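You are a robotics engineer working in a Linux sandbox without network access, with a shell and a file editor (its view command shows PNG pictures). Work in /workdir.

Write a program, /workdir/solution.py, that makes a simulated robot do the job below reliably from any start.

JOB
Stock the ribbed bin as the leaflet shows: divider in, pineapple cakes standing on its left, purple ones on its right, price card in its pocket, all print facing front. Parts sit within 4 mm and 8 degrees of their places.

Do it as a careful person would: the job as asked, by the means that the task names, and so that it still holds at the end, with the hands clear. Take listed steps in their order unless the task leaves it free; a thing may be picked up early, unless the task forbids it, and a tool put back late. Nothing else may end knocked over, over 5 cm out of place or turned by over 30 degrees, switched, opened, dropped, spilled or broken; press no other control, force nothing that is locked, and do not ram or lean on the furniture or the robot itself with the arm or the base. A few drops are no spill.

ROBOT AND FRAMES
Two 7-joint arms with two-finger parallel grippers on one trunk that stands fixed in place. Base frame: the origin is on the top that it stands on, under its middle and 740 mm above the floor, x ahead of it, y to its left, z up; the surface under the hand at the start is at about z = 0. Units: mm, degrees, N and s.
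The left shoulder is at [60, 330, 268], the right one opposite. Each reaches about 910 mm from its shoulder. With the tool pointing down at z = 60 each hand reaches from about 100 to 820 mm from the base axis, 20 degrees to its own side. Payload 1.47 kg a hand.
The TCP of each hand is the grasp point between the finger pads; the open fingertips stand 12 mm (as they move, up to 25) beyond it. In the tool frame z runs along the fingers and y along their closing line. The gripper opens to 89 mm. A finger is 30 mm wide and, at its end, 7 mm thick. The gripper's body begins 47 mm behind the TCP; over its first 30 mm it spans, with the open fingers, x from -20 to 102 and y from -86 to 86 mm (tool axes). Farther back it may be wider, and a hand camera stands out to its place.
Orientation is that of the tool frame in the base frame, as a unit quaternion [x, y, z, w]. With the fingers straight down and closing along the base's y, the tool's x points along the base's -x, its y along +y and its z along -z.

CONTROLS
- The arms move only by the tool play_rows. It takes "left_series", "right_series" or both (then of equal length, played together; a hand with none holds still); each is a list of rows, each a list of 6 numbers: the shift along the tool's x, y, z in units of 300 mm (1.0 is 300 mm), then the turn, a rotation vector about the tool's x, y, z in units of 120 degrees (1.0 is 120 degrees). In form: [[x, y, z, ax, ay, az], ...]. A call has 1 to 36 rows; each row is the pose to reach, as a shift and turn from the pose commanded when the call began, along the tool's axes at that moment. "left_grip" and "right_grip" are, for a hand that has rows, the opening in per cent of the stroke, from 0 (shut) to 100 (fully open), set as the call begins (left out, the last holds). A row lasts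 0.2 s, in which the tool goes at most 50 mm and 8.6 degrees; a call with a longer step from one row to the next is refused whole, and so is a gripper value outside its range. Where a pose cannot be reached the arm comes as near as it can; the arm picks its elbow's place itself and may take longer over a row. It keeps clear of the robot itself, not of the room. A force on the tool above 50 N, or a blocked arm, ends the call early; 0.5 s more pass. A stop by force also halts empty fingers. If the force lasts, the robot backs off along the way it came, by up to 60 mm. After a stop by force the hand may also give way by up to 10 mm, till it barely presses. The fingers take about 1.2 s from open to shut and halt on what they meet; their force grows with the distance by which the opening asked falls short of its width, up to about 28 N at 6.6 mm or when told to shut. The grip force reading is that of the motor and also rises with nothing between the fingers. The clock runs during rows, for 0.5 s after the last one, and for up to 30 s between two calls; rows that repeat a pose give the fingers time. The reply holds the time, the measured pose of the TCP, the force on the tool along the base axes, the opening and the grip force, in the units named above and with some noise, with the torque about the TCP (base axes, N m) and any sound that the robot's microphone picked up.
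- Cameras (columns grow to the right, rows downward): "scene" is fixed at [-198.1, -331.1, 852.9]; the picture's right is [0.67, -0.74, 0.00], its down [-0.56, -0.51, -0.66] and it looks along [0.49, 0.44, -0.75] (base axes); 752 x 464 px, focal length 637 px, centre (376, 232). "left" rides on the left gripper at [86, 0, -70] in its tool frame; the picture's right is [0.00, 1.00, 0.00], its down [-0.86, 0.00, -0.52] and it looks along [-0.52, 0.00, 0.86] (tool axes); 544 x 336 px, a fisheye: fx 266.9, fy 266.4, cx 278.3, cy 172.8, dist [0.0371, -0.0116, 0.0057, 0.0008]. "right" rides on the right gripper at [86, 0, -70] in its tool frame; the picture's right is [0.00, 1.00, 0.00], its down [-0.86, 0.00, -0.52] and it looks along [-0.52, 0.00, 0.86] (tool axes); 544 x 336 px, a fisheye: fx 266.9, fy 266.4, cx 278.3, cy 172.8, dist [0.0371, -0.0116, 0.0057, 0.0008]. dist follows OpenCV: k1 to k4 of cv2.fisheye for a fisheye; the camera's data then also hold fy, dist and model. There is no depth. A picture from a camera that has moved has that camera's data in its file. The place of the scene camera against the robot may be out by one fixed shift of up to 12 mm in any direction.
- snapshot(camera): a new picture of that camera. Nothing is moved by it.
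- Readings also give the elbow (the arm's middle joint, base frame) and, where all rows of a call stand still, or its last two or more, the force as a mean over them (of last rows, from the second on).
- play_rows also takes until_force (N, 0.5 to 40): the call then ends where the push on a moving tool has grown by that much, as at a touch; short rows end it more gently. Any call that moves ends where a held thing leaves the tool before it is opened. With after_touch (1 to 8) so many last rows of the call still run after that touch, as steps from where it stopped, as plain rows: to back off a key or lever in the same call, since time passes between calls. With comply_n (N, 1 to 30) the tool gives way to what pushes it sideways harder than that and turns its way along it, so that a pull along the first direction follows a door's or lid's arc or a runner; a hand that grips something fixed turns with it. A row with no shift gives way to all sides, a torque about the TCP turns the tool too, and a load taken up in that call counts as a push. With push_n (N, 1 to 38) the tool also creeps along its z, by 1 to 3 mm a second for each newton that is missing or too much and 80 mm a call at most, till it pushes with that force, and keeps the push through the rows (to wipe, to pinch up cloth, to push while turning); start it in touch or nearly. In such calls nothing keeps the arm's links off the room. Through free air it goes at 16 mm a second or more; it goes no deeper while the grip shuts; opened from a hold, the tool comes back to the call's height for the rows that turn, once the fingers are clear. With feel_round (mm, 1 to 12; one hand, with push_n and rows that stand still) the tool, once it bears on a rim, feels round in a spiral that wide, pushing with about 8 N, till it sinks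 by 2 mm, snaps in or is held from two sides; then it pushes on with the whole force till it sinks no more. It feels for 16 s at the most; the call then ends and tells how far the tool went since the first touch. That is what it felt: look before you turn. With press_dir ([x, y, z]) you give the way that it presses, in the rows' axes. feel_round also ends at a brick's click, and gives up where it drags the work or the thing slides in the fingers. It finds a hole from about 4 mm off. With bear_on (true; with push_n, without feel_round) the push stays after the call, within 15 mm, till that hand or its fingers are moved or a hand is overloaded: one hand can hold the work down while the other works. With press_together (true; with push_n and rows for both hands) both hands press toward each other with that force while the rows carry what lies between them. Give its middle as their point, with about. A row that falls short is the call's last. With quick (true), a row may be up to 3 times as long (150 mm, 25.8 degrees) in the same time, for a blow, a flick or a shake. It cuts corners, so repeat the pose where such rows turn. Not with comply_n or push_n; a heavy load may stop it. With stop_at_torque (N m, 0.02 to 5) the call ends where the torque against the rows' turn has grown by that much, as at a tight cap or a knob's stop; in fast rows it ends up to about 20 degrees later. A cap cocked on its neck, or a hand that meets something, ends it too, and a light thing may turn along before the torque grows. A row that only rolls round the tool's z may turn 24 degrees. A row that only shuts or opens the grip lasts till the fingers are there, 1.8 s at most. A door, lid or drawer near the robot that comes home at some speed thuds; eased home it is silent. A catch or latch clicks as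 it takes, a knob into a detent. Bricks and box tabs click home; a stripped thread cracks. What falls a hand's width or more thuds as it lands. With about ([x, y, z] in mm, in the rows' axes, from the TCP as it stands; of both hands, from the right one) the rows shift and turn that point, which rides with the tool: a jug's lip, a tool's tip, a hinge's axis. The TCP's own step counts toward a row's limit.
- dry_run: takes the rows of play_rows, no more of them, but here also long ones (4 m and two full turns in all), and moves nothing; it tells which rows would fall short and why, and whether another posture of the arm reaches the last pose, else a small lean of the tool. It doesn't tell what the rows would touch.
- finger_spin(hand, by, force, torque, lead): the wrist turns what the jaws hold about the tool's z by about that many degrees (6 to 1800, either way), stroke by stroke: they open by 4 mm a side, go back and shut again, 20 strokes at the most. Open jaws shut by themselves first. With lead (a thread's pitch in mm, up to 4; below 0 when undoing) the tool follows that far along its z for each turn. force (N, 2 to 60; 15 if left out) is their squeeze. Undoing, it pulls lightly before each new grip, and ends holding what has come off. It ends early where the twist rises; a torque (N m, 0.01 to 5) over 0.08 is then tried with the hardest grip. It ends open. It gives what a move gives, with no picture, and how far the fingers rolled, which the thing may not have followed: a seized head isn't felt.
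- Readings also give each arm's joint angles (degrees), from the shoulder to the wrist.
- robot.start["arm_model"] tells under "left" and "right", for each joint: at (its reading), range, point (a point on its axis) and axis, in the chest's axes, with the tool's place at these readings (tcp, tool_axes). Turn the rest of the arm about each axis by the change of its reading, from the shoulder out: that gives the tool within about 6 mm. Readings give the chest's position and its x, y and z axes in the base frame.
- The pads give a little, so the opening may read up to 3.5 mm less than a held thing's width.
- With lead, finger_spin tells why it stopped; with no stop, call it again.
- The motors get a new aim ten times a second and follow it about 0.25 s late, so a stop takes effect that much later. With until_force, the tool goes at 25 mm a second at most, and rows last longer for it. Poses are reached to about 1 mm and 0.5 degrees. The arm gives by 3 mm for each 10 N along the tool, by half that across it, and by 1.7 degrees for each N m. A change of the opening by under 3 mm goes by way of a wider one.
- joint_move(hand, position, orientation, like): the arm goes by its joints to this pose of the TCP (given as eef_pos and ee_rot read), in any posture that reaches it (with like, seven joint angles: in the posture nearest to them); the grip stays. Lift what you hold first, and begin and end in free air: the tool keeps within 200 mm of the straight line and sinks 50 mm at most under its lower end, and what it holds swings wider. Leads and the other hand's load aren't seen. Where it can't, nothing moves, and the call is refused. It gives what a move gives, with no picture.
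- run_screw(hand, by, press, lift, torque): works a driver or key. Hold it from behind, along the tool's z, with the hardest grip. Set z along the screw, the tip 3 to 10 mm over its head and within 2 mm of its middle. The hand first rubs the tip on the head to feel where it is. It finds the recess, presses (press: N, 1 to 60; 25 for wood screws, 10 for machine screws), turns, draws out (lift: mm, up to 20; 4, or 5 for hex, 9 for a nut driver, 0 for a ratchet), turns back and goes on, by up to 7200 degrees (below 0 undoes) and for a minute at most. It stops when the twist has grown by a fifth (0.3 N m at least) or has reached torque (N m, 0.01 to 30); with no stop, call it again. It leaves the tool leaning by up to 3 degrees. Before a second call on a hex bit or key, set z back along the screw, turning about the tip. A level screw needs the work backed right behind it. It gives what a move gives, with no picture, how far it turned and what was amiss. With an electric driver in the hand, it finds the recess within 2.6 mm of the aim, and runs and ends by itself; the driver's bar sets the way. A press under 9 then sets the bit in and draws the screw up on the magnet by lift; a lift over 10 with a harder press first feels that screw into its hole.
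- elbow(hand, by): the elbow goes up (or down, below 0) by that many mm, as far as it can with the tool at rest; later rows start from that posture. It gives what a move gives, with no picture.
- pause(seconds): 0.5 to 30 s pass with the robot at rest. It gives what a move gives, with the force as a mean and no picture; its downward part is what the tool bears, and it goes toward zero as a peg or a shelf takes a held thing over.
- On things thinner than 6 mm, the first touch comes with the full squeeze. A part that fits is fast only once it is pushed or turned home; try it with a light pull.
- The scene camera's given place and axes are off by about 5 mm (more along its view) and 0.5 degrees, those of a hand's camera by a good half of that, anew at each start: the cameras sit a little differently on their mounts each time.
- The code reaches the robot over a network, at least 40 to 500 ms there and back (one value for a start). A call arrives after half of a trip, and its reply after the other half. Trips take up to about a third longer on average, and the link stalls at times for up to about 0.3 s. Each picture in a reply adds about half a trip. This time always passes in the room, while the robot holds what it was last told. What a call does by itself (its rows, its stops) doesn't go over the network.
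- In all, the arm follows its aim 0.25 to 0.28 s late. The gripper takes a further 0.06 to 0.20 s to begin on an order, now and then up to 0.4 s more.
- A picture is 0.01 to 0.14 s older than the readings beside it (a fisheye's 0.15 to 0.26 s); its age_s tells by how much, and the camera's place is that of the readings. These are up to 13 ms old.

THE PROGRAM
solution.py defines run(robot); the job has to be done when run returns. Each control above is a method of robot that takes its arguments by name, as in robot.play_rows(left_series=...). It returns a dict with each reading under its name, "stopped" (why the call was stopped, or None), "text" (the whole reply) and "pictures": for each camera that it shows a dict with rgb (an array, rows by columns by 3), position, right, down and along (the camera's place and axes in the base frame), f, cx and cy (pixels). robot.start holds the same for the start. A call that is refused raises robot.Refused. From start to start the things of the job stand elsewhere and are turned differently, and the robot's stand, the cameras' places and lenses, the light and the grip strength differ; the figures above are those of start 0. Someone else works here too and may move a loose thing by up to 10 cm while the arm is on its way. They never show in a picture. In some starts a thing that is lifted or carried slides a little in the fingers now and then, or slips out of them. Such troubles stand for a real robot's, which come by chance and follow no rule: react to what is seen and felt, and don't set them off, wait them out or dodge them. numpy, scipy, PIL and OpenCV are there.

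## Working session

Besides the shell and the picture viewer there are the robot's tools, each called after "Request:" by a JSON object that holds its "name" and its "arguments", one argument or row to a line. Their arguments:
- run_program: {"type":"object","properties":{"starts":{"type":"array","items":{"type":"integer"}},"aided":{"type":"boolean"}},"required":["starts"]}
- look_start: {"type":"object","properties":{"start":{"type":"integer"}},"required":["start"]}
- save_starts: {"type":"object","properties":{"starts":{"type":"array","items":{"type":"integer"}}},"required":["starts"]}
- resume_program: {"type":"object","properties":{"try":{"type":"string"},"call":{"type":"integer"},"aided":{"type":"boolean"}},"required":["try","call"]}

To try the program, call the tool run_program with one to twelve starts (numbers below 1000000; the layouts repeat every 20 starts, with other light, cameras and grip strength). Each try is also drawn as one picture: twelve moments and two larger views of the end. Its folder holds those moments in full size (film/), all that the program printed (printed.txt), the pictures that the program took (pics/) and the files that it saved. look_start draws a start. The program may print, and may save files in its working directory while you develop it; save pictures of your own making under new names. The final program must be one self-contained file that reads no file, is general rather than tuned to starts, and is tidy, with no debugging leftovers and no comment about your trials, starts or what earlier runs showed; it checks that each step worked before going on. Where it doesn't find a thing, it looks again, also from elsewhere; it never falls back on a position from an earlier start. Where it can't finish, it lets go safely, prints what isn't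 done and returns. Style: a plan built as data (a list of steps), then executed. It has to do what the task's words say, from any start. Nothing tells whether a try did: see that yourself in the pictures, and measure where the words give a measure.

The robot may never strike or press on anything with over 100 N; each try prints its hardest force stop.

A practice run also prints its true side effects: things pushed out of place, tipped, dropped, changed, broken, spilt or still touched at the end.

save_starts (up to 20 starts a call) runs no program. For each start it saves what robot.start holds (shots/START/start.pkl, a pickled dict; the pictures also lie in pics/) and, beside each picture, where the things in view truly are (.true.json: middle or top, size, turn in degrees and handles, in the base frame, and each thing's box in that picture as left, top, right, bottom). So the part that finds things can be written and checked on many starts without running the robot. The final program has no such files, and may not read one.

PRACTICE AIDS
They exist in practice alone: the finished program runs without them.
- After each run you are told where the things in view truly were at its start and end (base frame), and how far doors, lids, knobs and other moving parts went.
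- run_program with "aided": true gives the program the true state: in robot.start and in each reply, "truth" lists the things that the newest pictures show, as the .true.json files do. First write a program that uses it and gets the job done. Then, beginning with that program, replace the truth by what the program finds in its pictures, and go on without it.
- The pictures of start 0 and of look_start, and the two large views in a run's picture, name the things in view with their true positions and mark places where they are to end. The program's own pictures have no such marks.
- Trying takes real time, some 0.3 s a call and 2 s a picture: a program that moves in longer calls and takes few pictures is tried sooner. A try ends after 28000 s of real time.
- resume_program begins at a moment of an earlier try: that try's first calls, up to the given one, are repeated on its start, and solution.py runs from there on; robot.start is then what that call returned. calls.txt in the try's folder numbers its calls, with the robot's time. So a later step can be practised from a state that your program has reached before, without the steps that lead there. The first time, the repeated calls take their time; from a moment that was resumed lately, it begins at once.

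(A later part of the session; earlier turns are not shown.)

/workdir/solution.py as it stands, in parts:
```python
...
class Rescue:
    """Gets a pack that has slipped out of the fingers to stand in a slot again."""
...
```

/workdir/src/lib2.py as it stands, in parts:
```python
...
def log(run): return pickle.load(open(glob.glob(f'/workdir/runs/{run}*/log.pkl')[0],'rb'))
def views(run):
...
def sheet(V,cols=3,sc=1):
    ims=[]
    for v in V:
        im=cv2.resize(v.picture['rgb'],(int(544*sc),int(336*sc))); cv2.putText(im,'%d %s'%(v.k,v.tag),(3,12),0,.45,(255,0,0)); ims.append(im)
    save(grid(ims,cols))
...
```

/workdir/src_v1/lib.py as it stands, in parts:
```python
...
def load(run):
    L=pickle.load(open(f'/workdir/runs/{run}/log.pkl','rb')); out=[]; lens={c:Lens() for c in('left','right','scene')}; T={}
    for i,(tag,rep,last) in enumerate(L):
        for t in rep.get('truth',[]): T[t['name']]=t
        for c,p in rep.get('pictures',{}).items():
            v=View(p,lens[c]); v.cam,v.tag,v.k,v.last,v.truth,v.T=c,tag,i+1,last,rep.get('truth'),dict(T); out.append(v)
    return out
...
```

```bash
cd /workdir/runs; for s in 410 411 412 413; do echo "=== $s"; grep -v '^====' 021_start$s/printed.txt | cut -c1-260 | tail -n +6; done
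```

```text
=== 410
    stock bin [270.0, 82.4, 0.0, 7.6]: di(-4,0.0|0.0)
Done: divider in its guides
    pick pineapple [240.8, -146.6, 45.0, -0.1] right -90 0 -> True gap 29.8 t=116
    DROP at f=0.26 [281.7, -68.9, 197.0, -92.5]
The pineapple slipped out of the fingers.
    sight 4 views [257, -67, 18] n[0.01, -0.33, -0.94] top[0.1, -0.94, 0.33] score 3572
    choice cost 315 room -6.4 right gap 56 tilt 41 at[-6, -7, 27] z[0.5, 0.22, -0.84] y[0.87, -0.13, 0.48] x[-0.0, 0.97, 0.26]
   #94 g.take.travel REFUSED it found no way there; nothing moved
   #98 g.take.can_reach right hand would fall short: row 1, 2 (row 1: joint 2, 4 at its end (1 is at the shoulder); short by 93.0 mm and 0.0 degrees; another posture of the arm reaches the last pose)
   #99 g.take.travel REFUSED it found no way there; nothing moved
   #102 g.take.can_reach right hand would fall short: row 1, 2 (row 1: joint 2, 4 at its end (1 is at the shoulder); short by 98.0 mm and 0.0 degrees; another posture of the arm reaches the last pose)
   #103 g.take.travel REFUSED it found no way there; nothing moved
   #106 g.take.can_reach right hand would fall short: row 1, 2 (row 1: joint 2, 4 at its end (1 is at the shoulder); short by 94.0 mm and 0.0 degrees; another posture of the arm reaches the last pose)
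   #107 g.take.travel REFUSED it found no way there; nothing moved
   #110 g.take.can_reach right hand would fall short: row 1, 2 (row 1: joint 2, 4 at its end (1 is at the shoulder); short by 98.0 mm and 0.0 degrees; another posture of the arm reaches the last pose)
   #111 g.take.travel REFUSED it found no way there; nothing moved
   #115 g.take.can_reach right hand would fall short: row 1, 2 (row 1: joint 2, 4 at its end (1 is at the shoulder); short by 97.0 mm and 0.0 degrees; another posture of the arm reaches the last pose)
   #116 g.take.travel REFUSED it found no way there; nothing moved
   #119 g.take.can_reach right hand would fall short: row 1, 2 (row 1: joint 2, 4 at its end (1 is at the shoulder); short by 96.0 mm and 0.0 degrees; another posture of the arm reaches the last pose)
    take False gap 88.1 t=192
    sight 4 views [258, -68, 19] n[0.02, -0.33, -0.94] top[0.09, -0.94, 0.33] score 3585
    choice cost 440 room -9.6 right gap 88 tilt 19 at[7, -29, -3] z[0.86, -0.31, -0.41] y[0.38, -0.14, 0.91] x[0.34, 0.94, -0.0]
    take False gap 88.2 t=227
    sight 4 views [258, -67, 18] n[0.02, -0.33, -0.94] top[0.11, -0.94, 0.33] score 3588
    choice cost 439 room -5.6 right gap 38 tilt 41 at[-6, -7, 27] z[0.5, 0.22, -0.84] y[0.87, -0.13, 0.48] x[-0.0, 0.97, 0.26]
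   #150 g.take.travel REFUSED it found no way there; nothing moved
   #154 g.take.can_reach right hand would fall short: row 1, 2 (row 1: the arm would meet the robot's body; short by 114.0 mm and 0.0 degrees; another posture of the arm reaches the last pose)
    take False gap 88.0 t=269
    sight 4 views [258, -67, 19] n[0.01, -0.33, -0.94] top[0.11, -0.94, 0.33] score 3612
    choice cost 473 room -5.5 right gap 38 tilt 41 at[-6, -7, 27] z[0.5, 0.22, -0.84] y[0.87, -0.13, 0.48] x[-0.0, 0.97, 0.26]
   #173 g.take.travel REFUSED it found no way there; nothing moved
   #177 g.take.can_reach right hand would fall short: row 1, 2 (row 1: the arm would meet the robot's body; short by 112.0 mm and 0.0 degrees; another posture of the arm reaches the last pose)
    take False gap 87.4 t=315
    sight 4 views [257, -65, 22] n[0.06, -0.48, -0.87] top[0.11, -0.87, 0.49] score 3857
    choice cost 210 room -3.9 right gap 38 tilt 32 at[-6, -7, 27] z[0.5, 0.22, -0.84] y[-0.87, 0.13, -0.48] x[-0.0, -0.97, -0.26]
   #201 g.take.can_reach right hand would fall short: row 1 (row 1: the arm would meet the robot's body; short by 20.0 mm and 0.0 degrees; another posture of the arm reaches the last pose)
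   #203 g.take.can_reach right hand would fall short: row 1, 2 (row 1: joint 2, 4 at its end (1 is at the shoulder); short by 24.0 mm and 0.0 degrees; another posture of the arm reaches the last pose)
   #205 g.take.can_reach right hand would fall short: row 1 (row 1: the arm would meet the robot's body; short by 20.0 mm and 0.0 degrees; another posture of the arm reaches the last pose)
   #207 g.take.can_reach right hand would fall short: row 1, 2 (row 1: joint 2, 4 at its end (1 is at the shoulder); short by 24.0 mm and 0.0 degrees; another posture of the arm reaches the last pose)
    take False gap 37.8 t=374
    sight 4 views [258, -65, 22] n[0.03, -0.48, -0.87] top[0.11, -0.87, 0.49] score 3898
    choice cost 294 room -3.4 right gap 38 tilt 32 at[-6, -10, 38] z[0.5, 0.22, -0.84] y[0.87, -0.13, 0.48] x[-0.0, 0.97, 0.26]
   #231 g.take.can_reach right hand would fall short: row 1 (row 1: the arm would meet the robot's body; short by 12.0 mm and 0.0 degrees; another posture of the arm reaches the last pose)
   #233 g.take.can_reach right hand would fall short: row 1 (row 1: the arm would meet the robot's body; short by 12.0 mm and 0.0 degrees; another posture of the arm reaches the last pose)
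    take False gap 38.0 t=422
    sight 4 views [259, -65, 22] n[0.06, -0.5, -0.87] top[0.11, -0.86, 0.5] score 3602
    choice cost 294 room -3.3 right gap 38 tilt 32 at[-6, -10, 38] z[0.5, 0.22, -0.84] y[0.87, -0.13, 0.48] x[-0.0, 0.97, 0.26]
   #253 g.take.can_reach right hand would fall short: row 1, 2 (row 1: joint 2, 4 at its end (1 is at the shoulder); short by 20.0 mm and 0.0 degrees; another posture of the arm reaches the last pose)
   #255 g.take.can_reach right hand would fall short: row 1 (row 1: joint 2, 4 at its end (1 is at the shoulder); short by 10.0 mm and 1.0 degrees; another posture of the arm reaches the last pose)
   #257 g.take.can_reach right hand would fall short: row 1 (row 1: the arm would meet the robot's body; short by 12.0 mm and 0.0 degrees; another posture of the arm reaches the last pose)
   #259 g.take.can_reach right hand would fall short: row 1, 2 (row 1: joint 2, 4 at its end (1 is at the shoulder); short by 20.0 mm and 0.0 degrees; another posture of the arm reaches the last pose)
    take False gap 37.7 t=476
Stopped: the fallen pineapple cake cannot be stood up. Not done: pineapple cake in slot 5 from the front; pineapple cake in slot 4 from the front; pineapple cake in slot 3 from the front; pineapple cake in slot 2 from the front; pineapple cake in slot 1 from t
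calls 271
=== 411
    stock bin [237.2, 40.2, 0.0, 13.4]: di(-4,0.0|0.0)
Done: divider in its guides
    pick pineapple [240.6, 274.6, 45.0, -0.1] left 90 0 -> True gap 30.1 t=113
    DROP at f=0.90 [309.7, 130.6, 197.0, 96.8]
The pineapple slipped out of the fingers.
    sight 4 views [309, 115, 107] n[0.99, 0.15, -0.05] top[0.15, -0.69, 0.71] score 1424
    choice cost 17 room 9.0 left gap 56 tilt 3 at[0, 21, 21] z[0.0, -0.71, -0.71] y[-1.0, 0.0, -0.0] x[-0.0, -0.71, 0.71]
    take True gap 30.1 t=154
    sight 3 views [319, -12, 254] n[0.06, 0.38, -0.92] top[0.76, 0.59, 0.29] score 1721
    inspect at[0, 25, 22] z[0.0, -0.76, -0.66] y[-1.0, 0.0, -0.0] x[-0.0, -0.66, 0.76]
    handed at[0, 8, -34] z[0.0, -0.71, 0.71] y[-1.0, -0.0, -0.0] x[-0.0, 0.71, 0.71] gap 30.1
    handed at[0, 0, 30] z[0.0, 0.0, -1.0] y[-1.0, 0.0, 0.0] x[-0.0, -1.0, -0.0] gap 30.2
    stood in brown tray t=228
    stock brown tray [284.7, 309.4, 0.0, 179.9]: pi'(-88,35.0|2.2) pu'(-44,35.0|1.7) pi(0,35.0|2.2) pu'(88,35.0|1.7) pi'(44,35.0|0.4)
    pick pineapple [285.2, 274.6, 45.0, 179.9] left 90 0 -> True gap 30.3 t=246
   #155 _dropping.place.rise.move t=248 at [284.9, 273.1, 193.6] STOP stopped in row 9 (left hand): the held thing left the tool; the comman []
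The pineapple slipped out of the fingers.
    sight 4 views [276, 271, 28] n[0.67, -0.01, -0.74] top[0.74, 0.09, 0.67] score 1549
    choice cost 334 room -7.2 left gap 38 tilt 53 at[-6, 34, 20] z[0.5, -0.75, -0.43] y[-0.87, -0.43, -0.25] x[-0.0, -0.5, 0.87]
    take False gap 37.8 t=290
    sight 4 views [286, 265, 22] n[0.15, 0.06, -0.99] top[0.01, 1.0, 0.06] score 1609
    choice cost 33 room 3.6 left gap 88 tilt 9 at[-11, 0, 0] z[1.0, 0.0, -0.0] y[-0.0, 0.0, -1.0] x[0.0, -1.0, -0.0]
    take False gap 88.3 t=319
    sight 4 views [269, 269, 22] n[0.48, -0.05, -0.88] top[0.88, 0.07, 0.47] score 1571
    choice cost 504 room -10.8 left gap 38 tilt 47 at[-6, 20, 20] z[0.5, -0.61, -0.61] y[-0.87, -0.35, -0.35] x[-0.0, -0.71, 0.71]
    take False gap 38.4 t=357
    sight 4 views [287, 263, 24] n[0.16, -0.07, -0.99] top[0.02, 1.0, -0.07] score 1598
    choice cost 67 room 3.0 left gap 88 tilt 10 at[-7, 0, 0] z[1.0, 0.0, -0.0] y[-0.0, 0.0, -1.0] x[0.0, -1.0, -0.0]
    take False gap 88.4 t=389
    sight 4 views [285, 266, 23] n[0.05, 0.12, -0.99] top[-0.01, 0.99, 0.12] score 1564
    choice cost 78 room 5.8 left gap 88 tilt 7 at[-11, 0, 0] z[1.0, -0.0, -0.0] y[0.0, 0.0, 1.0] x[0.0, 1.0, -0.0]
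    take False gap 88.4 t=423
    sight 4 views [268, 269, 23] n[0.5, -0.05, -0.87] top[0.87, 0.07, 0.49] score 1600
    choice cost 451 room -9.5 left gap 38 tilt 54 at[-6, 34, 20] z[0.5, -0.75, -0.43] y[0.87, 0.43, 0.25] x[-0.0, 0.5, -0.87]
    take False gap 37.9 t=457
    sight 4 views [288, 261, 22] n[0.18, -0.08, -0.98] top[0.07, 1.0, -0.07] score 1580
    choice cost 104 room 2.7 left gap 88 tilt 10 at[-10, 9, 0] z[0.94, 0.34, -0.0] y[0.0, 0.0, 1.0] x[-0.34, 0.94, -0.0]
    take False gap 88.2 t=495
Stopped: the fallen pineapple cake cannot be stood up. Not done: pineapple cake in slot 5 from the front; pineapple cake in slot 4 from the front; pineapple cake in slot 3 from the front; pineapple cake in slot 2 from the front; pineapple cake in slot 1 from t
calls 286
=== 412
    stock bin [322.9, 105.9, 0.0, 2.4]: di(-4,0.0|0.0)
Done: divider in its guides
    pick pineapple [378.4, -145.8, 45.0, -0.2] right -90 0 -> True gap 30.1 t=113
    measure pineapple True [88.0, 55.5, 41.0, 0.0]
Done: pineapple cake in slot 5 from the front
    measure pineapple True [-44.0, 36.5, 45.0, 0.0]
    pick pineapple [290.5, -144.2, 45.0, -0.2] right -90 0 -> True gap 29.9 t=143
Done: pineapple cake in slot 4 from the front
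    pick pineapple [291.1, 325.6, 45.0, -0.3] left 90 0 -> True gap 30.2 t=181
Done: pineapple cake in slot 3 from the front
    pick pineapple [335.1, 325.6, 45.0, 179.7] left 90 0 -> True gap 30.2 t=209
Done: pineapple cake in slot 2 from the front
    pick pineapple [422.8, 325.6, 45.0, -0.3] left 90 0 -> True gap 30.1 t=236
    DROP at f=0.56 [327.3, 229.8, 197.0, 92.2]
The pineapple slipped out of the fingers.
    LOST SIGHT of brown tray
    sight 4 views [302, 255, 19] n[-0.01, -0.31, 0.95] top[-0.05, 0.95, 0.31] score 2841
    choice cost 246 room -5.6 left gap 56 tilt 42 at[6, 0, 39] z[-0.5, -0.0, -0.87] y[0.87, 0.0, -0.5] x[-0.0, 1.0, -0.0]
    take False gap 56.2 t=277
    sight 4 views [303, 249, 20] n[-0.04, 0.42, -0.9] top[-0.06, 0.9, 0.43] score 3328
    choice cost 223 room -5.4 left gap 56 tilt 35 at[-6, 0, 28] z[0.5, 0.0, -0.87] y[-0.87, 0.0, -0.5] x[-0.0, -1.0, -0.0]
    take False gap 56.6 t=310
    sight 4 views [303, 250, 20] n[-0.0, 0.41, -0.91] top[-0.06, 0.91, 0.41] score 3268
    choice cost 266 room -4.7 left gap 38 tilt 36 at[-6, 0, 39] z[0.5, -0.0, -0.87] y[0.87, 0.0, 0.5] x[-0.0, 1.0, -0.0]
    take False gap 37.8 t=342
    sight 4 views [303, 250, 20] n[-0.02, 0.4, -0.91] top[-0.05, 0.91, 0.41] score 3357
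    choice cost 273 room -5.7 left gap 56 tilt 36 at[-6, 0, 28] z[0.5, -0.0, -0.87] y[-0.87, 0.0, -0.5] x[-0.0, -1.0, -0.0]
    take False gap 55.6 t=380
    sight 4 views [302, 250, 20] n[-0.01, 0.41, -0.91] top[-0.03, 0.91, 0.41] score 3248
    choice cost 282 room -6.6 left gap 56 tilt 37 at[-6, -10, 38] z[0.5, 0.22, -0.84] y[-0.87, 0.13, -0.48] x[-0.0, -0.97, -0.26]
    take False gap 55.5 t=414
    sight 4 views [303, 249, 20] n[-0.0, 0.41, -0.91] top[-0.05, 0.91, 0.41] score 3275
    choice cost 313 room -4.9 left gap 38 tilt 36 at[-6, 0, 39] z[0.5, 0.0, -0.87] y[0.87, 0.0, 0.5] x[-0.0, 1.0, -0.0]
    take False gap 37.7 t=446
    sight 4 views [303, 250, 20] n[-0.03, 0.41, -0.91] top[-0.06, 0.91, 0.41] score 3261
    choice cost 312 room -5.6 left gap 56 tilt 36 at[-6, 0, 28] z[0.5, -0.0, -0.87] y[-0.87, 0.0, -0.5] x[-0.0, -1.0, -0.0]
    take False gap 56.2 t=482
Stopped: the fallen pineapple cake cannot be stood up. Not done: pineapple cake in slot 1 from the front; purple cake in slot 5 from the front; purple cake in slot 4 from the front; purple cake in slot 3 from the front; purple cake in slot 2 from the front; pu
calls 291
=== 413
    stock bin [367.5, -42.0, 0.0, 4.5]: di(-4,0.0|0.0)
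Done: divider in its guides
    pick pineapple [466.3, 213.4, 45.0, -2.2] left 90 0 -> True gap 29.8 t=131
Done: pineapple cake in slot 5 from the front
    pick pineapple [378.5, 216.8, 45.0, 177.7] left 90 0 -> True gap 30.0 t=167
Done: pineapple cake in slot 4 from the front
    pick pineapple [334.6, 218.5, 45.0, -2.1] left 90 0 -> True gap 30.2 t=201
    DROP at f=0.74 [362.8, 66.9, 197.0, 100.4]
The pineapple slipped out of the fingers.
    sight 4 views [381, -5, 16] n[-0.07, -0.14, -0.99] top[-0.99, -0.07, 0.08] score 1834
    sight 4 views [382, -1, 21] n[-0.29, -0.22, -0.93] top[-0.94, -0.13, 0.32] score 1620
    choice cost 374 room -8.3 right gap 56 tilt 40 at[-6, 28, 28] z[0.5, -0.61, -0.61] y[-0.87, -0.35, -0.35] x[-0.0, -0.71, 0.71]
    take False gap 55.8 t=278
    sight 4 views [362, -7, 48] n[0.71, 0.06, -0.7] top[0.69, 0.15, 0.71] score 1346
    choice cost 189 room -3.7 left gap 88 tilt 51 at[-7, -24, 0] z[0.94, -0.34, -0.0] y[-0.0, 0.0, -1.0] x[-0.34, -0.94, -0.0]
    take False gap 87.5 t=323
    sight 4 views [379, -2, 19] n[-0.21, -0.23, -0.95] top[-0.95, -0.17, 0.25] score 1580
    choice cost 453 room -9.7 right gap 56 tilt 46 at[-6, 0, 39] z[0.5, 0.0, -0.87] y[-0.87, 0.0, -0.5] x[-0.0, -1.0, -0.0]
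    take False gap 56.0 t=368
    sight 4 views [363, -7, 48] n[0.74, 0.05, -0.67] top[0.66, 0.14, 0.74] score 1368
    choice cost 273 room -6.1 left gap 88 tilt 48 at[-11, -13, 0] z[1.0, 0.0, -0.0] y[-0.0, 0.0, -1.0] x[0.0, -1.0, -0.0]
    take False gap 87.5 t=412
    sight 4 views [379, -2, 20] n[-0.26, -0.21, -0.94] top[-0.95, -0.12, 0.29] score 1616
    choice cost 444 room -9.4 left gap 38 tilt 44 at[-6, 0, 39] z[0.5, 0.0, -0.87] y[0.87, 0.0, 0.5] x[-0.0, 1.0, -0.0]
    take False gap 38.3 t=452
    sight 4 views [388, 4, 22] n[-0.03, -0.08, -1.0] top[-0.5, 0.86, -0.05] score 1409
    choice cost 490 room -10.9 left gap 88 tilt 5 at[-11, -13, 0] z[1.0, -0.0, -0.0] y[0.0, 0.0, 1.0] x[0.0, 1.0, -0.0]
    take False gap 88.5 t=493
    sight 4 views [380, -5, 29] n[-0.19, -0.42, -0.89] top[-0.94, -0.2, 0.29] score 1338
    choice cost 179 room -3.6 right gap 56 tilt 33 at[-6, 28, 28] z[0.5, -0.61, -0.61] y[0.87, 0.35, 0.35] x[-0.0, 0.71, -0.71]
   #264 g.take.move t=532 at [350.2, -53.7, 95.9] STOP stopped in row 7 (right hand): the force on the tool passed its limit  []
    take False gap 56.1 t=536
Stopped: the fallen pineapple cake cannot be stood up. Not done: pineapple cake in slot 3 from the front; pineapple cake in slot 2 from the front; pineapple cake in slot 1 from the front; purple cake in slot 5 from the front; purple cake in slot 4 from the fro
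calls 270
```

```bash
cd /workdir/src; cat > t23.py <<'E'
exec(open('/workdir/src/lib2.py').read())
out=[]
for run,nth in (('021_start410',0),('021_start411',1),('021_start412',0),('021_start413',0)):
    V=[v for v in views(run) if 'look_round' in v.tag]
    out+=V[4*nth:4*nth+4]
    print(run,[ (t['name'],t.get('middle'),t.get('size'),t.get('turn')) for t in (V[4*nth].truth or []) if 'pine' in t['name']])
sheet(out,4,0.9)
E
python t23.py
```

```text
021_start410 [('pineapple cake pack', None, [96.0, 74.0, 30.0], None), ('pineapple cake pack', None, [96.0, 74.0, 30.0], None), ('pineapple cake pack', None, [96.0, 74.0, 30.0], None), ('pineapple cake pack', None, [96.0, 74.0, 30.0], None), ('pineapple cake pack', None, [96.0, 74.0, 30.0], None)]
021_start411 [('pineapple cake pack', None, [96.0, 74.0, 30.0], None), ('pineapple cake pack', None, [96.0, 74.0, 30.0], None), ('pineapple cake pack', None, [96.0, 74.0, 30.0], None), ('pineapple cake pack', None, [96.0, 74.0, 30.0], None), ('pineapple cake pack', None, [96.0, 74.0, 30.0], None)]
021_start412 [('pineapple cake pack', None, [96.0, 74.0, 30.0], None), ('pineapple cake pack', None, [96.0, 74.0, 30.0], None), ('pineapple cake pack', None, [96.0, 74.0, 30.0], None), ('pineapple cake pack', None, [96.0, 74.0, 30.0], None), ('pineapple cake pack', None, [96.0, 74.0, 30.0], None)]
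021_start413 [('pineapple cake pack', None, [96.0, 74.0, 30.0], None), ('pineapple cake pack', None, [96.0, 74.0, 30.0], None), ('pineapple cake pack', None, [96.0, 74.0, 30.0], None), ('pineapple cake pack', None, [96.0, 74.0, 30.0], None), ('pineapple cake pack', None, [96.0, 74.0, 30.0], None)]
```

View /workdir/v/a.png

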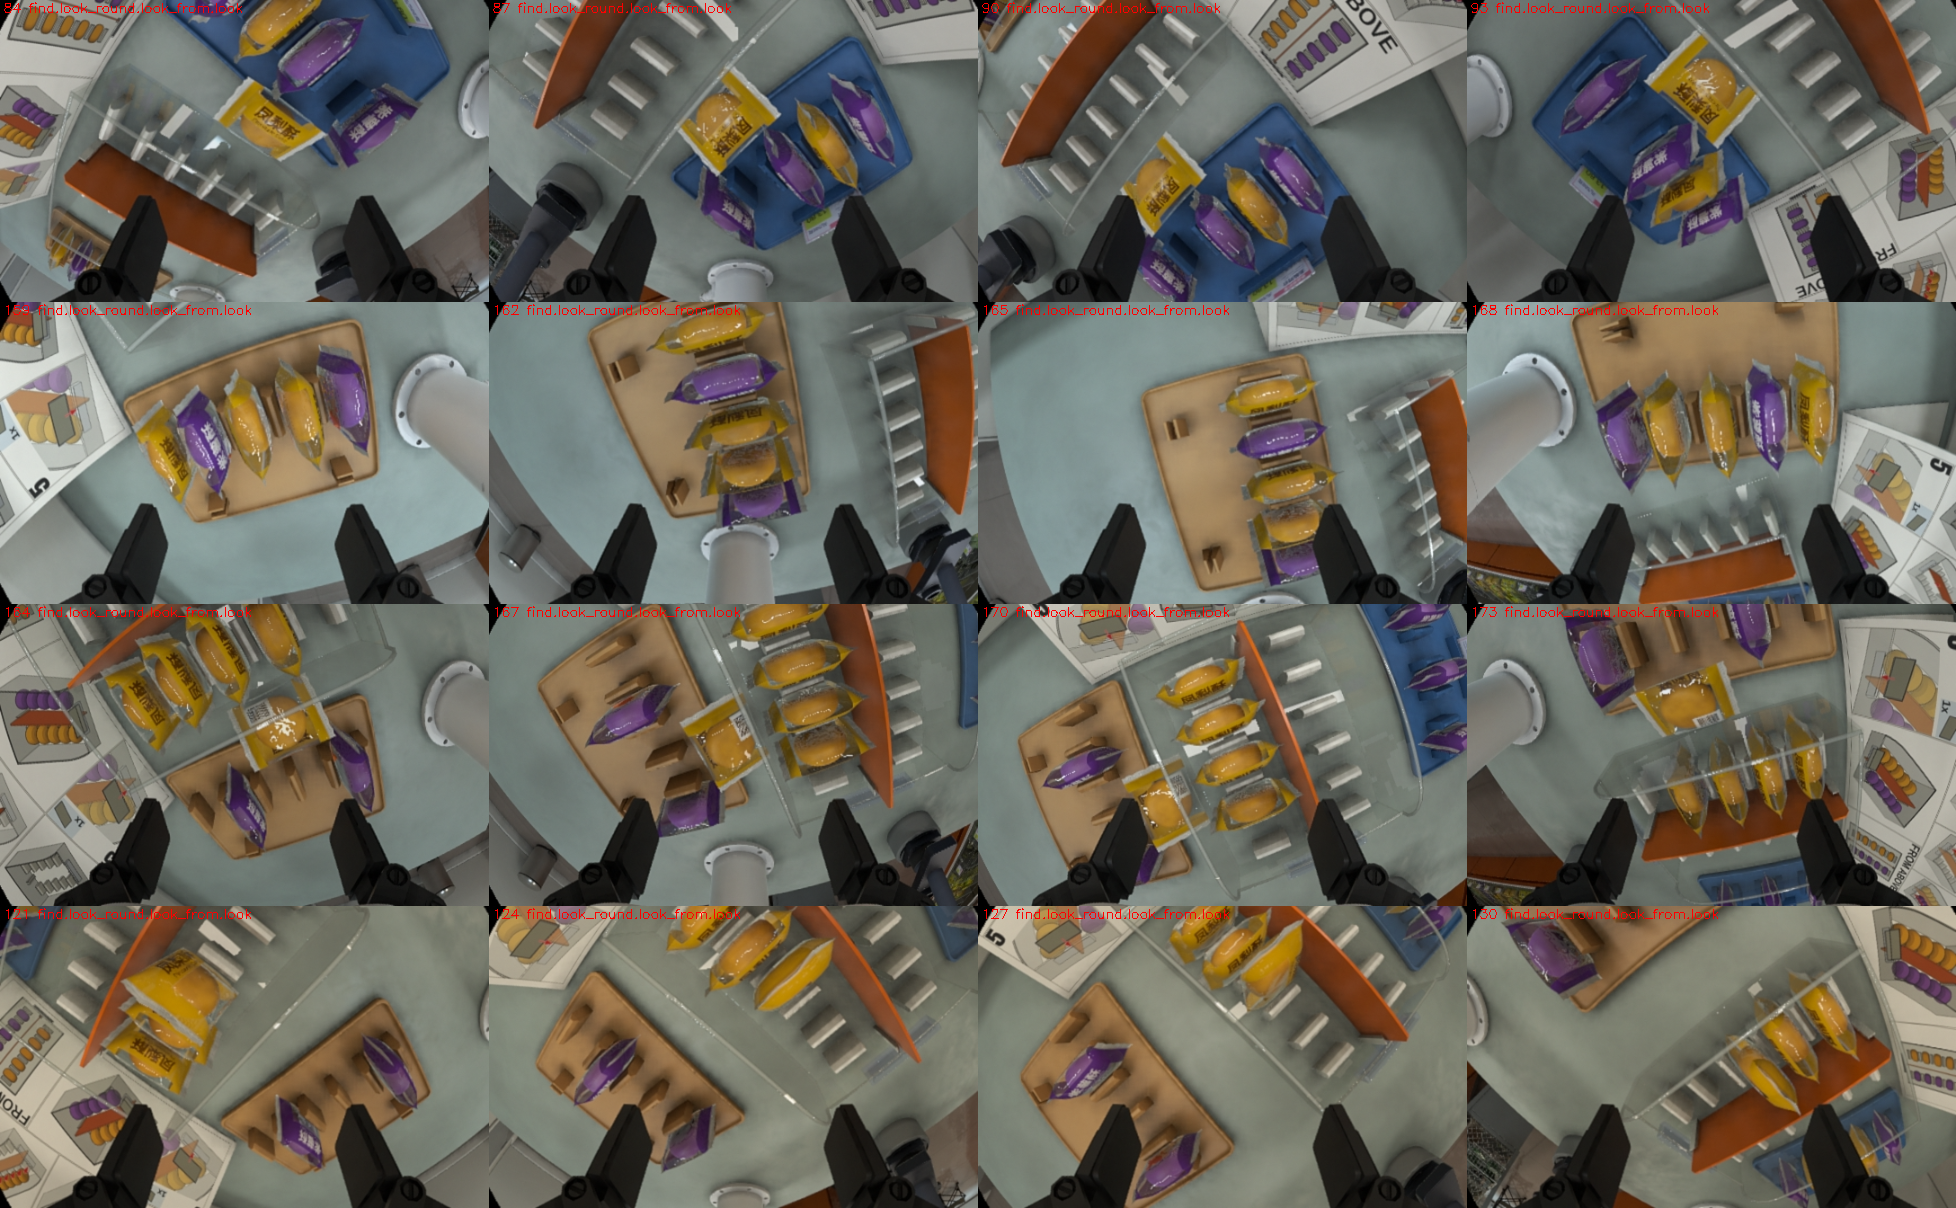

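```bash
cd /workdir/src; cat t9.py | head -60; cat > t24.py <<'E'
exec(open('/workdir/src/lib2.py').read())
L=log('021_start413')
for k,(n,tag,kw,r) in enumerate(L):
    if k in (118,121,130): print(k,tag,[t for t in r.get('truth',[]) if 'pine' in t['name']])
E
python t24.py; sed -n 1,40p lib.py
```

```text
exec(open('/workdir/src/lib2.py').read())
def kind_of(t):
    return next((n for n in KINDS if n in t['name']),None)
def world(v):
    """holders with parts from the truth of this picture"""
    parts=[]; H={'bin':Bin(parts),'blue':Tray('blue',parts),'brown':Tray('brown',parts)}
    T={t['name']:t for t in v.truth}; T={**v.T,**T}; v.T=T
    H['bin'].pose=tbin(v) if 'ribbed cake bin' in T else None
    for c in('blue','brown'): H[c].pose=ttray(v,c) if c+' cake tray' in T else None
    held=[]
    for t in v.truth:
        n=kind_of(t)
        if not n: continue
        P=frame(*t['centre'],t['yaw']+90)
        best=None
        for h in H.values():
            if h.pose is None: continue
            for s in (h.slots if n in CAKES else [p[n] for p in h.stands if n in p]):
                d=distance(h.pose@s,P)
                if d<12: best=(h,s)
        if best:
            h,s=best; h.add(n,s@frame(y=local(h.pose@s,P[:3,3])[1])).truth=t
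        else: held.append((KINDS[n].solid,P))
    return H,parts,held
def show(v,h,pose,held,sc=1.5,span=1.5):
    im=cv2.resize(v.picture['rgb'],None,fx=sc,fy=sc,interpolation=cv2.INTER_CUBIC)
    hiding=[(s,pose@w) for s,w in h.blockers]+held
    for solid,where,name in h.edges:
        P=edge_points(v,solid,pose@where,name,hiding)
        if not len(P): continue
        px,n,w,u=match_edges(v,name,P,span); d=((v.project(P[:,0])-px)*n).sum(1); ok=(abs(d)<.8)&(w>0)
        if (u&ok).any(): dots(v,P[u&ok,0],sc,(0,255,0),im)
        if (u&~ok).any(): dots(v,P[u&~ok,0],sc,(255,0,0),im)
    return im
def nearest_holder(v,H):
    p=np.array(v.last[v.cam+'_eef_pos'])
    return min((h for h in H.values() if h.pose is not None),key=lambda h:np.linalg.norm(h.pose[:2,3]-p[:2]))
if __name__=='__main__':
  L=[]
  for d in sorted(glob.glob(f'/workdir/runs/{sys.argv[1]}*')):
    run=d.split('/')[-1]
    for v in views(run):
        if v.tag.split('.')[-2:] in (['pick','look'],['place','look']) or v.tag in('look','g.look'):
            H,parts,held=world(v); h=nearest_holder(v,H)
            p,s=fit_edges([v],h.edges,h.pose@frame(1,-1,0,.3),ON_TABLE,h.blockers,held,spans=(6,4,3,2,1.5)); L.append((s,run,v.k,v.tag,h.name,err(h.pose,p),v,h,p,held))
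  L.sort(key=lambda e:e[0])
  for e in L[:16]: print(round(e[0],2),*e[1:6])
  for n in ('bin','blue tray','brown tray'):
      E=np.array([e[5] for e in L if e[4]==n]); print(n,len(E),E.mean(0).round(2),E.std(0).round(2),abs(E).max(0))
  save(grid([show(*e[6:]) for e in [L[int(i)] for i in (sys.argv[2:] or (0,1,2,3))]],2))
118 recount.rise.move [{'name': 'pineapple cake pack', 'centre': [370.0, 5.0, 54.0], 'size': [96.0, 74.0, 30.0], 'yaw': 165.0, 'tilt': 73, 'foot_top_z': [1.0, 108.0]}, {'name': 'pineapple cake pack', 'centre': [408.0, 16.0, 41.0], 'size': [96.0, 74.0, 30.0], 'yaw': -86.0, 'tilt': 87, 'foot_top_z': [3.0, 79.0]}, {'name': 'pineapple cake pack', 'centre': [452.0, 18.0, 41.0], 'size': [96.0, 74.0, 30.0], 'yaw': -86.0, 'tilt': 88, 'foot_top_z': [3.0, 79.0]}, {'name': 'pineapple cake pack', 'centre': [341.0, -245.0, 45.0], 'size': [96.0, 74.0, 30.0], 'yaw': -90.0, 'tilt': 90, 'foot_top_z': [8.0, 82.0]}, {'name': 'pineapple cake pack', 'centre': [429.0, -245.0, 45.0], 'size': [96.0, 74.0, 30.0], 'yaw': -90.0, 'tilt': 90, 'foot_top_z': [8.0, 82.0]}]
121 find.look_round.look_from.look [{'name': 'pineapple cake pack', 'centre': [370.0, 5.0, 54.0], 'size': [96.0, 74.0, 30.0], 'yaw': 165.0, 'tilt': 73, 'foot_top_z': [1.0, 108.0]}, {'name': 'pineapple cake pack', 'centre': [408.0, 16.0, 41.0], 'size': [96.0, 74.0, 30.0], 'yaw': -86.0, 'tilt': 87, 'foot_top_z': [3.0, 79.0]}, {'name': 'pineapple cake pack', 'centre': [452.0, 18.0, 41.0], 'size': [96.0, 74.0, 30.0], 'yaw': -86.0, 'tilt': 88, 'foot_top_z': [3.0, 79.0]}, {'name': 'pineapple cake pack', 'centre': [341.0, -245.0, 45.0], 'size': [96.0, 74.0, 30.0], 'yaw': -90.0, 'tilt': 90, 'foot_top_z': [8.0, 82.0]}, {'name': 'pineapple cake pack', 'centre': [429.0, -245.0, 45.0], 'size': [96.0, 74.0, 30.0], 'yaw': -90.0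, 'tilt': 90, 'foot_top_z': [8.0, 82.0]}]
130 find.look_round.look_from.look [{'name': 'pineapple cake pack', 'centre': [370.0, 5.0, 54.0], 'size': [96.0, 74.0, 30.0], 'yaw': 165.0, 'tilt': 73, 'foot_top_z': [1.0, 108.0]}, {'name': 'pineapple cake pack', 'centre': [408.0, 16.0, 41.0], 'size': [96.0, 74.0, 30.0], 'yaw': -86.0, 'tilt': 87, 'foot_top_z': [3.0, 79.0]}, {'name': 'pineapple cake pack', 'centre': [452.0, 18.0, 41.0], 'size': [96.0, 74.0, 30.0], 'yaw': -86.0, 'tilt': 88, 'foot_top_z': [3.0, 79.0]}, {'name': 'pineapple cake pack', 'centre': [341.0, -245.0, 45.0], 'size': [96.0, 74.0, 30.0], 'yaw': -90.0, 'tilt': 90, 'foot_top_z': [8.0, 82.0]}, {'name': 'pineapple cake pack', 'centre': [429.0, -245.0, 45.0], 'size': [96.0, 74.0, 30.0], 'yaw': -90.0, 'tilt': 90, 'foot_top_z': [8.0, 82.0]}]
import pickle,glob,time
for f in ('p1','p2','p3'): exec(open(f'/workdir/src/{f}.py').read())
def load(run):
    L=pickle.load(open(f'/workdir/runs/{run}/log.pkl','rb')); out=[]; lens={c:Lens() for c in('left','right','scene')}; T={}
    for i,(tag,rep,last) in enumerate(L):
        for t in rep.get('truth',[]): T[t['name']]=t
        for c,p in rep.get('pictures',{}).items():
            v=View(p,lens[c]); v.cam,v.tag,v.k,v.last,v.truth,v.T=c,tag,i+1,last,rep.get('truth'),dict(T); out.append(v)
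    return out
def tbin(v):
    t=v.T['ribbed cake bin']; return frame(*t['centre'][:2],0,t['yaw']+90)@frame(8.5)
def ttray(v,c):
    t=v.T[c+' cake tray']; return frame(*t['centre'][:2],0,t['yaw']+90+180*(c=='brown'))
def err(a,b,sym=360):
    d=between(a,b); y=(yaw_of(b)-yaw_of(a)+sym/2)%sym-sym/2; return np.round([d[0],d[1],y],1)
def save(im,f='a.png'): cv2.imwrite('/workdir/v/'+f,np.ascontiguousarray(np.clip(im,0,255).astype(np.uint8)[...,::-1]))
def grid(ims,cols):
    ims=list(ims)
    while len(ims)%cols: ims.append(ims[0]*0)
    return np.vstack([np.hstack(ims[i:i+cols]) for i in range(0,len(ims),cols)])
def dots(v,P,sc=2,col=(255,0,0),im=None):
    if im is None: im=cv2.resize(v.picture['rgb'],None,fx=sc,fy=sc,interpolation=cv2.INTER_CUBIC)
    for u in (v.project(P)+.5)*sc-.5: cv2.circle(im,tuple(np.int32(u*16)),12,col,-1,cv2.LINE_AA,4)
    return im
RUNS=['013_start111','013_start114','013_start118','013_start215','011_start0']
def loadc(run):
    V=load(run); M=pickle.load(open('/workdir/src/mount.pkl','rb'))
    for v in V:
        if (run,v.cam) in M: v.lens.mount=M[run,v.cam]
    return V
def tpart(t):
    return frame(*t['centre'],t['yaw']+90)
def tpacks(v,kind='pack'):
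    return [t for t in (v.truth or []) if kind in t['name'] and 'pack' in t['name']]
def chroma(v):
    red, green, blue = cv2.split((cv2.GaussianBlur(v.rgb, (0, 0), 0.6) + 2) / v.lens.table.astype(np.float32))
    total = red + green + blue
    warm, cool = (red - green) / total, (blue - (red + green) / 2) / total
    return np.degrees(np.arctan2(cool, warm)), np.hypot(warm, cool), total/3
```

```bash
cd /workdir/runs; grep -h "left the tool" */printed.txt | grep -v DROP | cut -c1-170 | head -20; grep -l "left the tool" */printed.txt; cd ../src; cat > t25.py <<'E'
exec(open('/workdir/src/lib2.py').read())
import os
for d in sorted(glob.glob('/workdir/runs/0*/log.pkl')):
    if int(d.split('/')[3][:3])<14: continue
    L=pickle.load(open(d,'rb'))
    for k,e in enumerate(L):
        if len(e)==4 and 'left the tool' in (e[3].get('stopped') or '') and '_dropping.move' not in e[1]:
            r=e[3]; h='left' if 'left_series' in e[2] else 'right'; p=np.array(r[h+'_eef_pos'])
            print(d.split('/')[3],k,e[1],r['time'],L[k-1][3].get('time'),p,r['stopped'][:40], [l for l in r['text'].split('\n') if 'sound' in l or 'hear' in l])
            for j in (k,k+1,k+2):
                t=[t for t in L[j][3].get('truth',[]) if 'pack' in t['name']]
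                t=sorted(t,key=lambda t:np.linalg.norm(np.array(t['centre'][:2])-p[:2]))[:1]
                print('     ',j,[(x['centre'],x['yaw'],x['tilt']) for x in t])
E
python t25.py
```

```text
    47 carry at [253.3 194.1 200.2] STOP stopped in row 9 (left hand): the held thing left the tool; the commanded pose is now the measured one []
    107 carry at [ 240.4 -144.9  139.5] STOP stopped in row 1 (right hand): the held thing left the tool; the commanded pose is now the measured one []
    78 carry at [290.4 425.7 140.1] STOP stopped in row 1 (left hand): the held thing left the tool; the commanded pose is now the measured one []
    106 carry at [222.3 205.3 200.8] STOP stopped in row 10 (right hand): the held thing left the tool; the commanded pose is now the measured one []
    149 carry at [247.6 -44.  140.6] STOP stopped in row 1 (right hand): the held thing left the tool; the commanded pose is now the measured one []
    162 carry at [380.6 425.5 139.6] STOP stopped in row 1 (left hand): the held thing left the tool; the commanded pose is now the measured one []
    174 carry at [245.8 425.2 139.4] STOP stopped in row 1 (left hand): the held thing left the tool; the commanded pose is now the measured one []
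    118 lift at [290.6 -45.1 181.7] STOP stopped in row 7 (right hand): the held thing left the tool; the commanded pose is now the measured  []
    127 lift at [241.7 -94.  197. ] STOP stopped in row 7 (right hand): the held thing left the tool; the commanded pose is now the measured  []
   #226 place.rise.move t=350 at [196.6, 376.8, 175.1] STOP stopped in row 7 (left hand): the held thing left the tool; the comman []
   #268 place.rise.move t=413 at [328.0, 375.8, 162.6] STOP stopped in row 7 (left hand): the held thing left the tool; the comman []
   #117 place.rise.move t=168 at [333.1, 404.8, 196.7] STOP stopped in row 10 (left hand): the held thing left the tool; the comma []
   #206 place.rise.move t=324 at [472.3, -244.5, 196.8] STOP stopped in row 10 (right hand): the held thing left the tool; the comm []
   #155 _dropping.place.rise.move t=248 at [284.9, 273.1, 193.6] STOP stopped in row 9 (left hand): the held thing left the tool; the comman []
009_start0/printed.txt
009_start215/printed.txt
011_start215/printed.txt
013_start114/printed.txt
017_start314/printed.txt
018_start401/printed.txt
018_start402/printed.txt
021_start411/printed.txt
017_start314 226 place.rise.move 350.5 348.6 [196.6 376.8 175.1] stopped in row 7 (left hand): the held t []
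      226 [([198.0, 378.0, 45.0], -90.0, 90)]
      227 [([198.0, 378.0, 45.0], -90.0, 90)]
      228 [([198.0, 378.0, 45.0], -90.0, 90)]
017_start314 268 place.rise.move 413.1 411.1 [328.  375.8 162.6] stopped in row 7 (left hand): the held t []
      268 [([328.0, 374.0, 45.0], -90.0, 94)]
      269 [([328.0, 374.0, 45.0], -90.0, 94)]
      270 [([328.0, 374.0, 45.0], -90.0, 94)]
018_start401 117 place.rise.move 168.5 166.0 [333.1 404.8 196.7] stopped in row 10 (left hand): the held  []
      117 [([334.0, 403.0, 45.0], -93.0, 86)]
      118 [([334.0, 403.0, 45.0], -93.0, 86)]
      119 [([334.0, 403.0, 45.0], -93.0, 86)]
018_start402 206 place.rise.move 324.4 321.2 [ 472.3 -244.5  196.8] stopped in row 10 (right hand): the held []
      206 [([523.0, -256.0, 40.0], -71.0, 53)]
      207 [([523.0, -256.0, 40.0], -71.0, 53)]
      208 [([523.0, -256.0, 40.0], -71.0, 53)]
021_start411 155 _dropping.place.rise.move 248.5 246.1 [284.9 273.1 193.6] stopped in row 9 (left hand): the held t []
      155 [([286.0, 273.0, 45.0], 90.0, 93)]
      156 [([286.0, 273.0, 45.0], 90.0, 93)]
      157 [([286.0, 273.0, 45.0], 90.0, 93)]
```

```bash
cd /workdir/src; ls ../runs/021_start410 | head; mkdir -p cases; cat > state.py <<'E'
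def _state(rescue, views, args):
    job = rescue.job
    return dict(name=rescue.part.name, args=args, holders={h.name: h.pose for h in job.holders},
                parts=[(p.name, p.holder.name, p.seat, p.done) for p in job.parts if p.holder],
                views=[(v.picture, v.lens.table, np.array(v.lens.mount)) for v in views],
                arm=job.arm.hand, reply={k: v for k, v in job.arm.reply.items() if k != 'pictures'})
E
cat > replay.py <<'E'
import sys,pickle,glob,io,contextlib
run_=sys.argv[1]
src=open('/workdir/solution.py').read().split('# ================================================================ development only\nimport pickle')[0]
exec(src); exec(open('/workdir/src/state.py').read())
L=pickle.load(open(f'/workdir/runs/{run_}/log.pkl','rb'))
class R:
    class Refused(Exception): pass
    start=L[0][3]; k=0
    def __getattr__(s,name):
        def call(**kw):
            s.k+=1; n,tag,kw0,r=L[s.k]; assert n==name,(s.k,n,name)
            if 'refused' in r: raise R.Refused(r['refused'])
            return r
        return call
cases=[]; rob=R(); _s=Rescue.sighting
def sighting(self,views):
    s=_s(self,views); f=s.find
    def find(*a):
        c=_state(self,views,a); c['truth']=next((e[3]['truth'] for e in L[rob.k::-1] if e[3].get('truth')),None); c['call']=rob.k; cases.append(c); return f(*a)
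    s.find=find; return s
Rescue.sighting=sighting
with contextlib.redirect_stdout(io.StringIO()):
    try: run(rob)
    except Exception as e: print(e,file=sys.stderr)
pickle.dump(cases,open(f'/workdir/src/cases/{run_}.pkl','wb')); print(run_,len(cases))
E
(python replay.py 021_start410; python replay.py 021_start411) & (python replay.py 021_start412; python replay.py 021_start413); wait
```

```text
calls.txt
film
film.png
log.pkl
pics
printed.txt
solution.py
021_start410 0
021_start412 0
021_start411 0
021_start413 0name '_p' is not defined
name '_p' is not defined
name '_p' is not defined
name '_p' is not defined
```

```bash
cd /workdir/src; sed -i "s#^src=open('/workdir/solution.py')#_p=lambda p:0\nsrc=open(f'/workdir/runs/{run_}/solution.py')#" replay.py
(python replay.py 021_start410; python replay.py 021_start411) & (python replay.py 021_start412; python replay.py 021_start413); wait
```

```text
021_start410 7
021_start412 7
021_start411 9
021_start413 8
```

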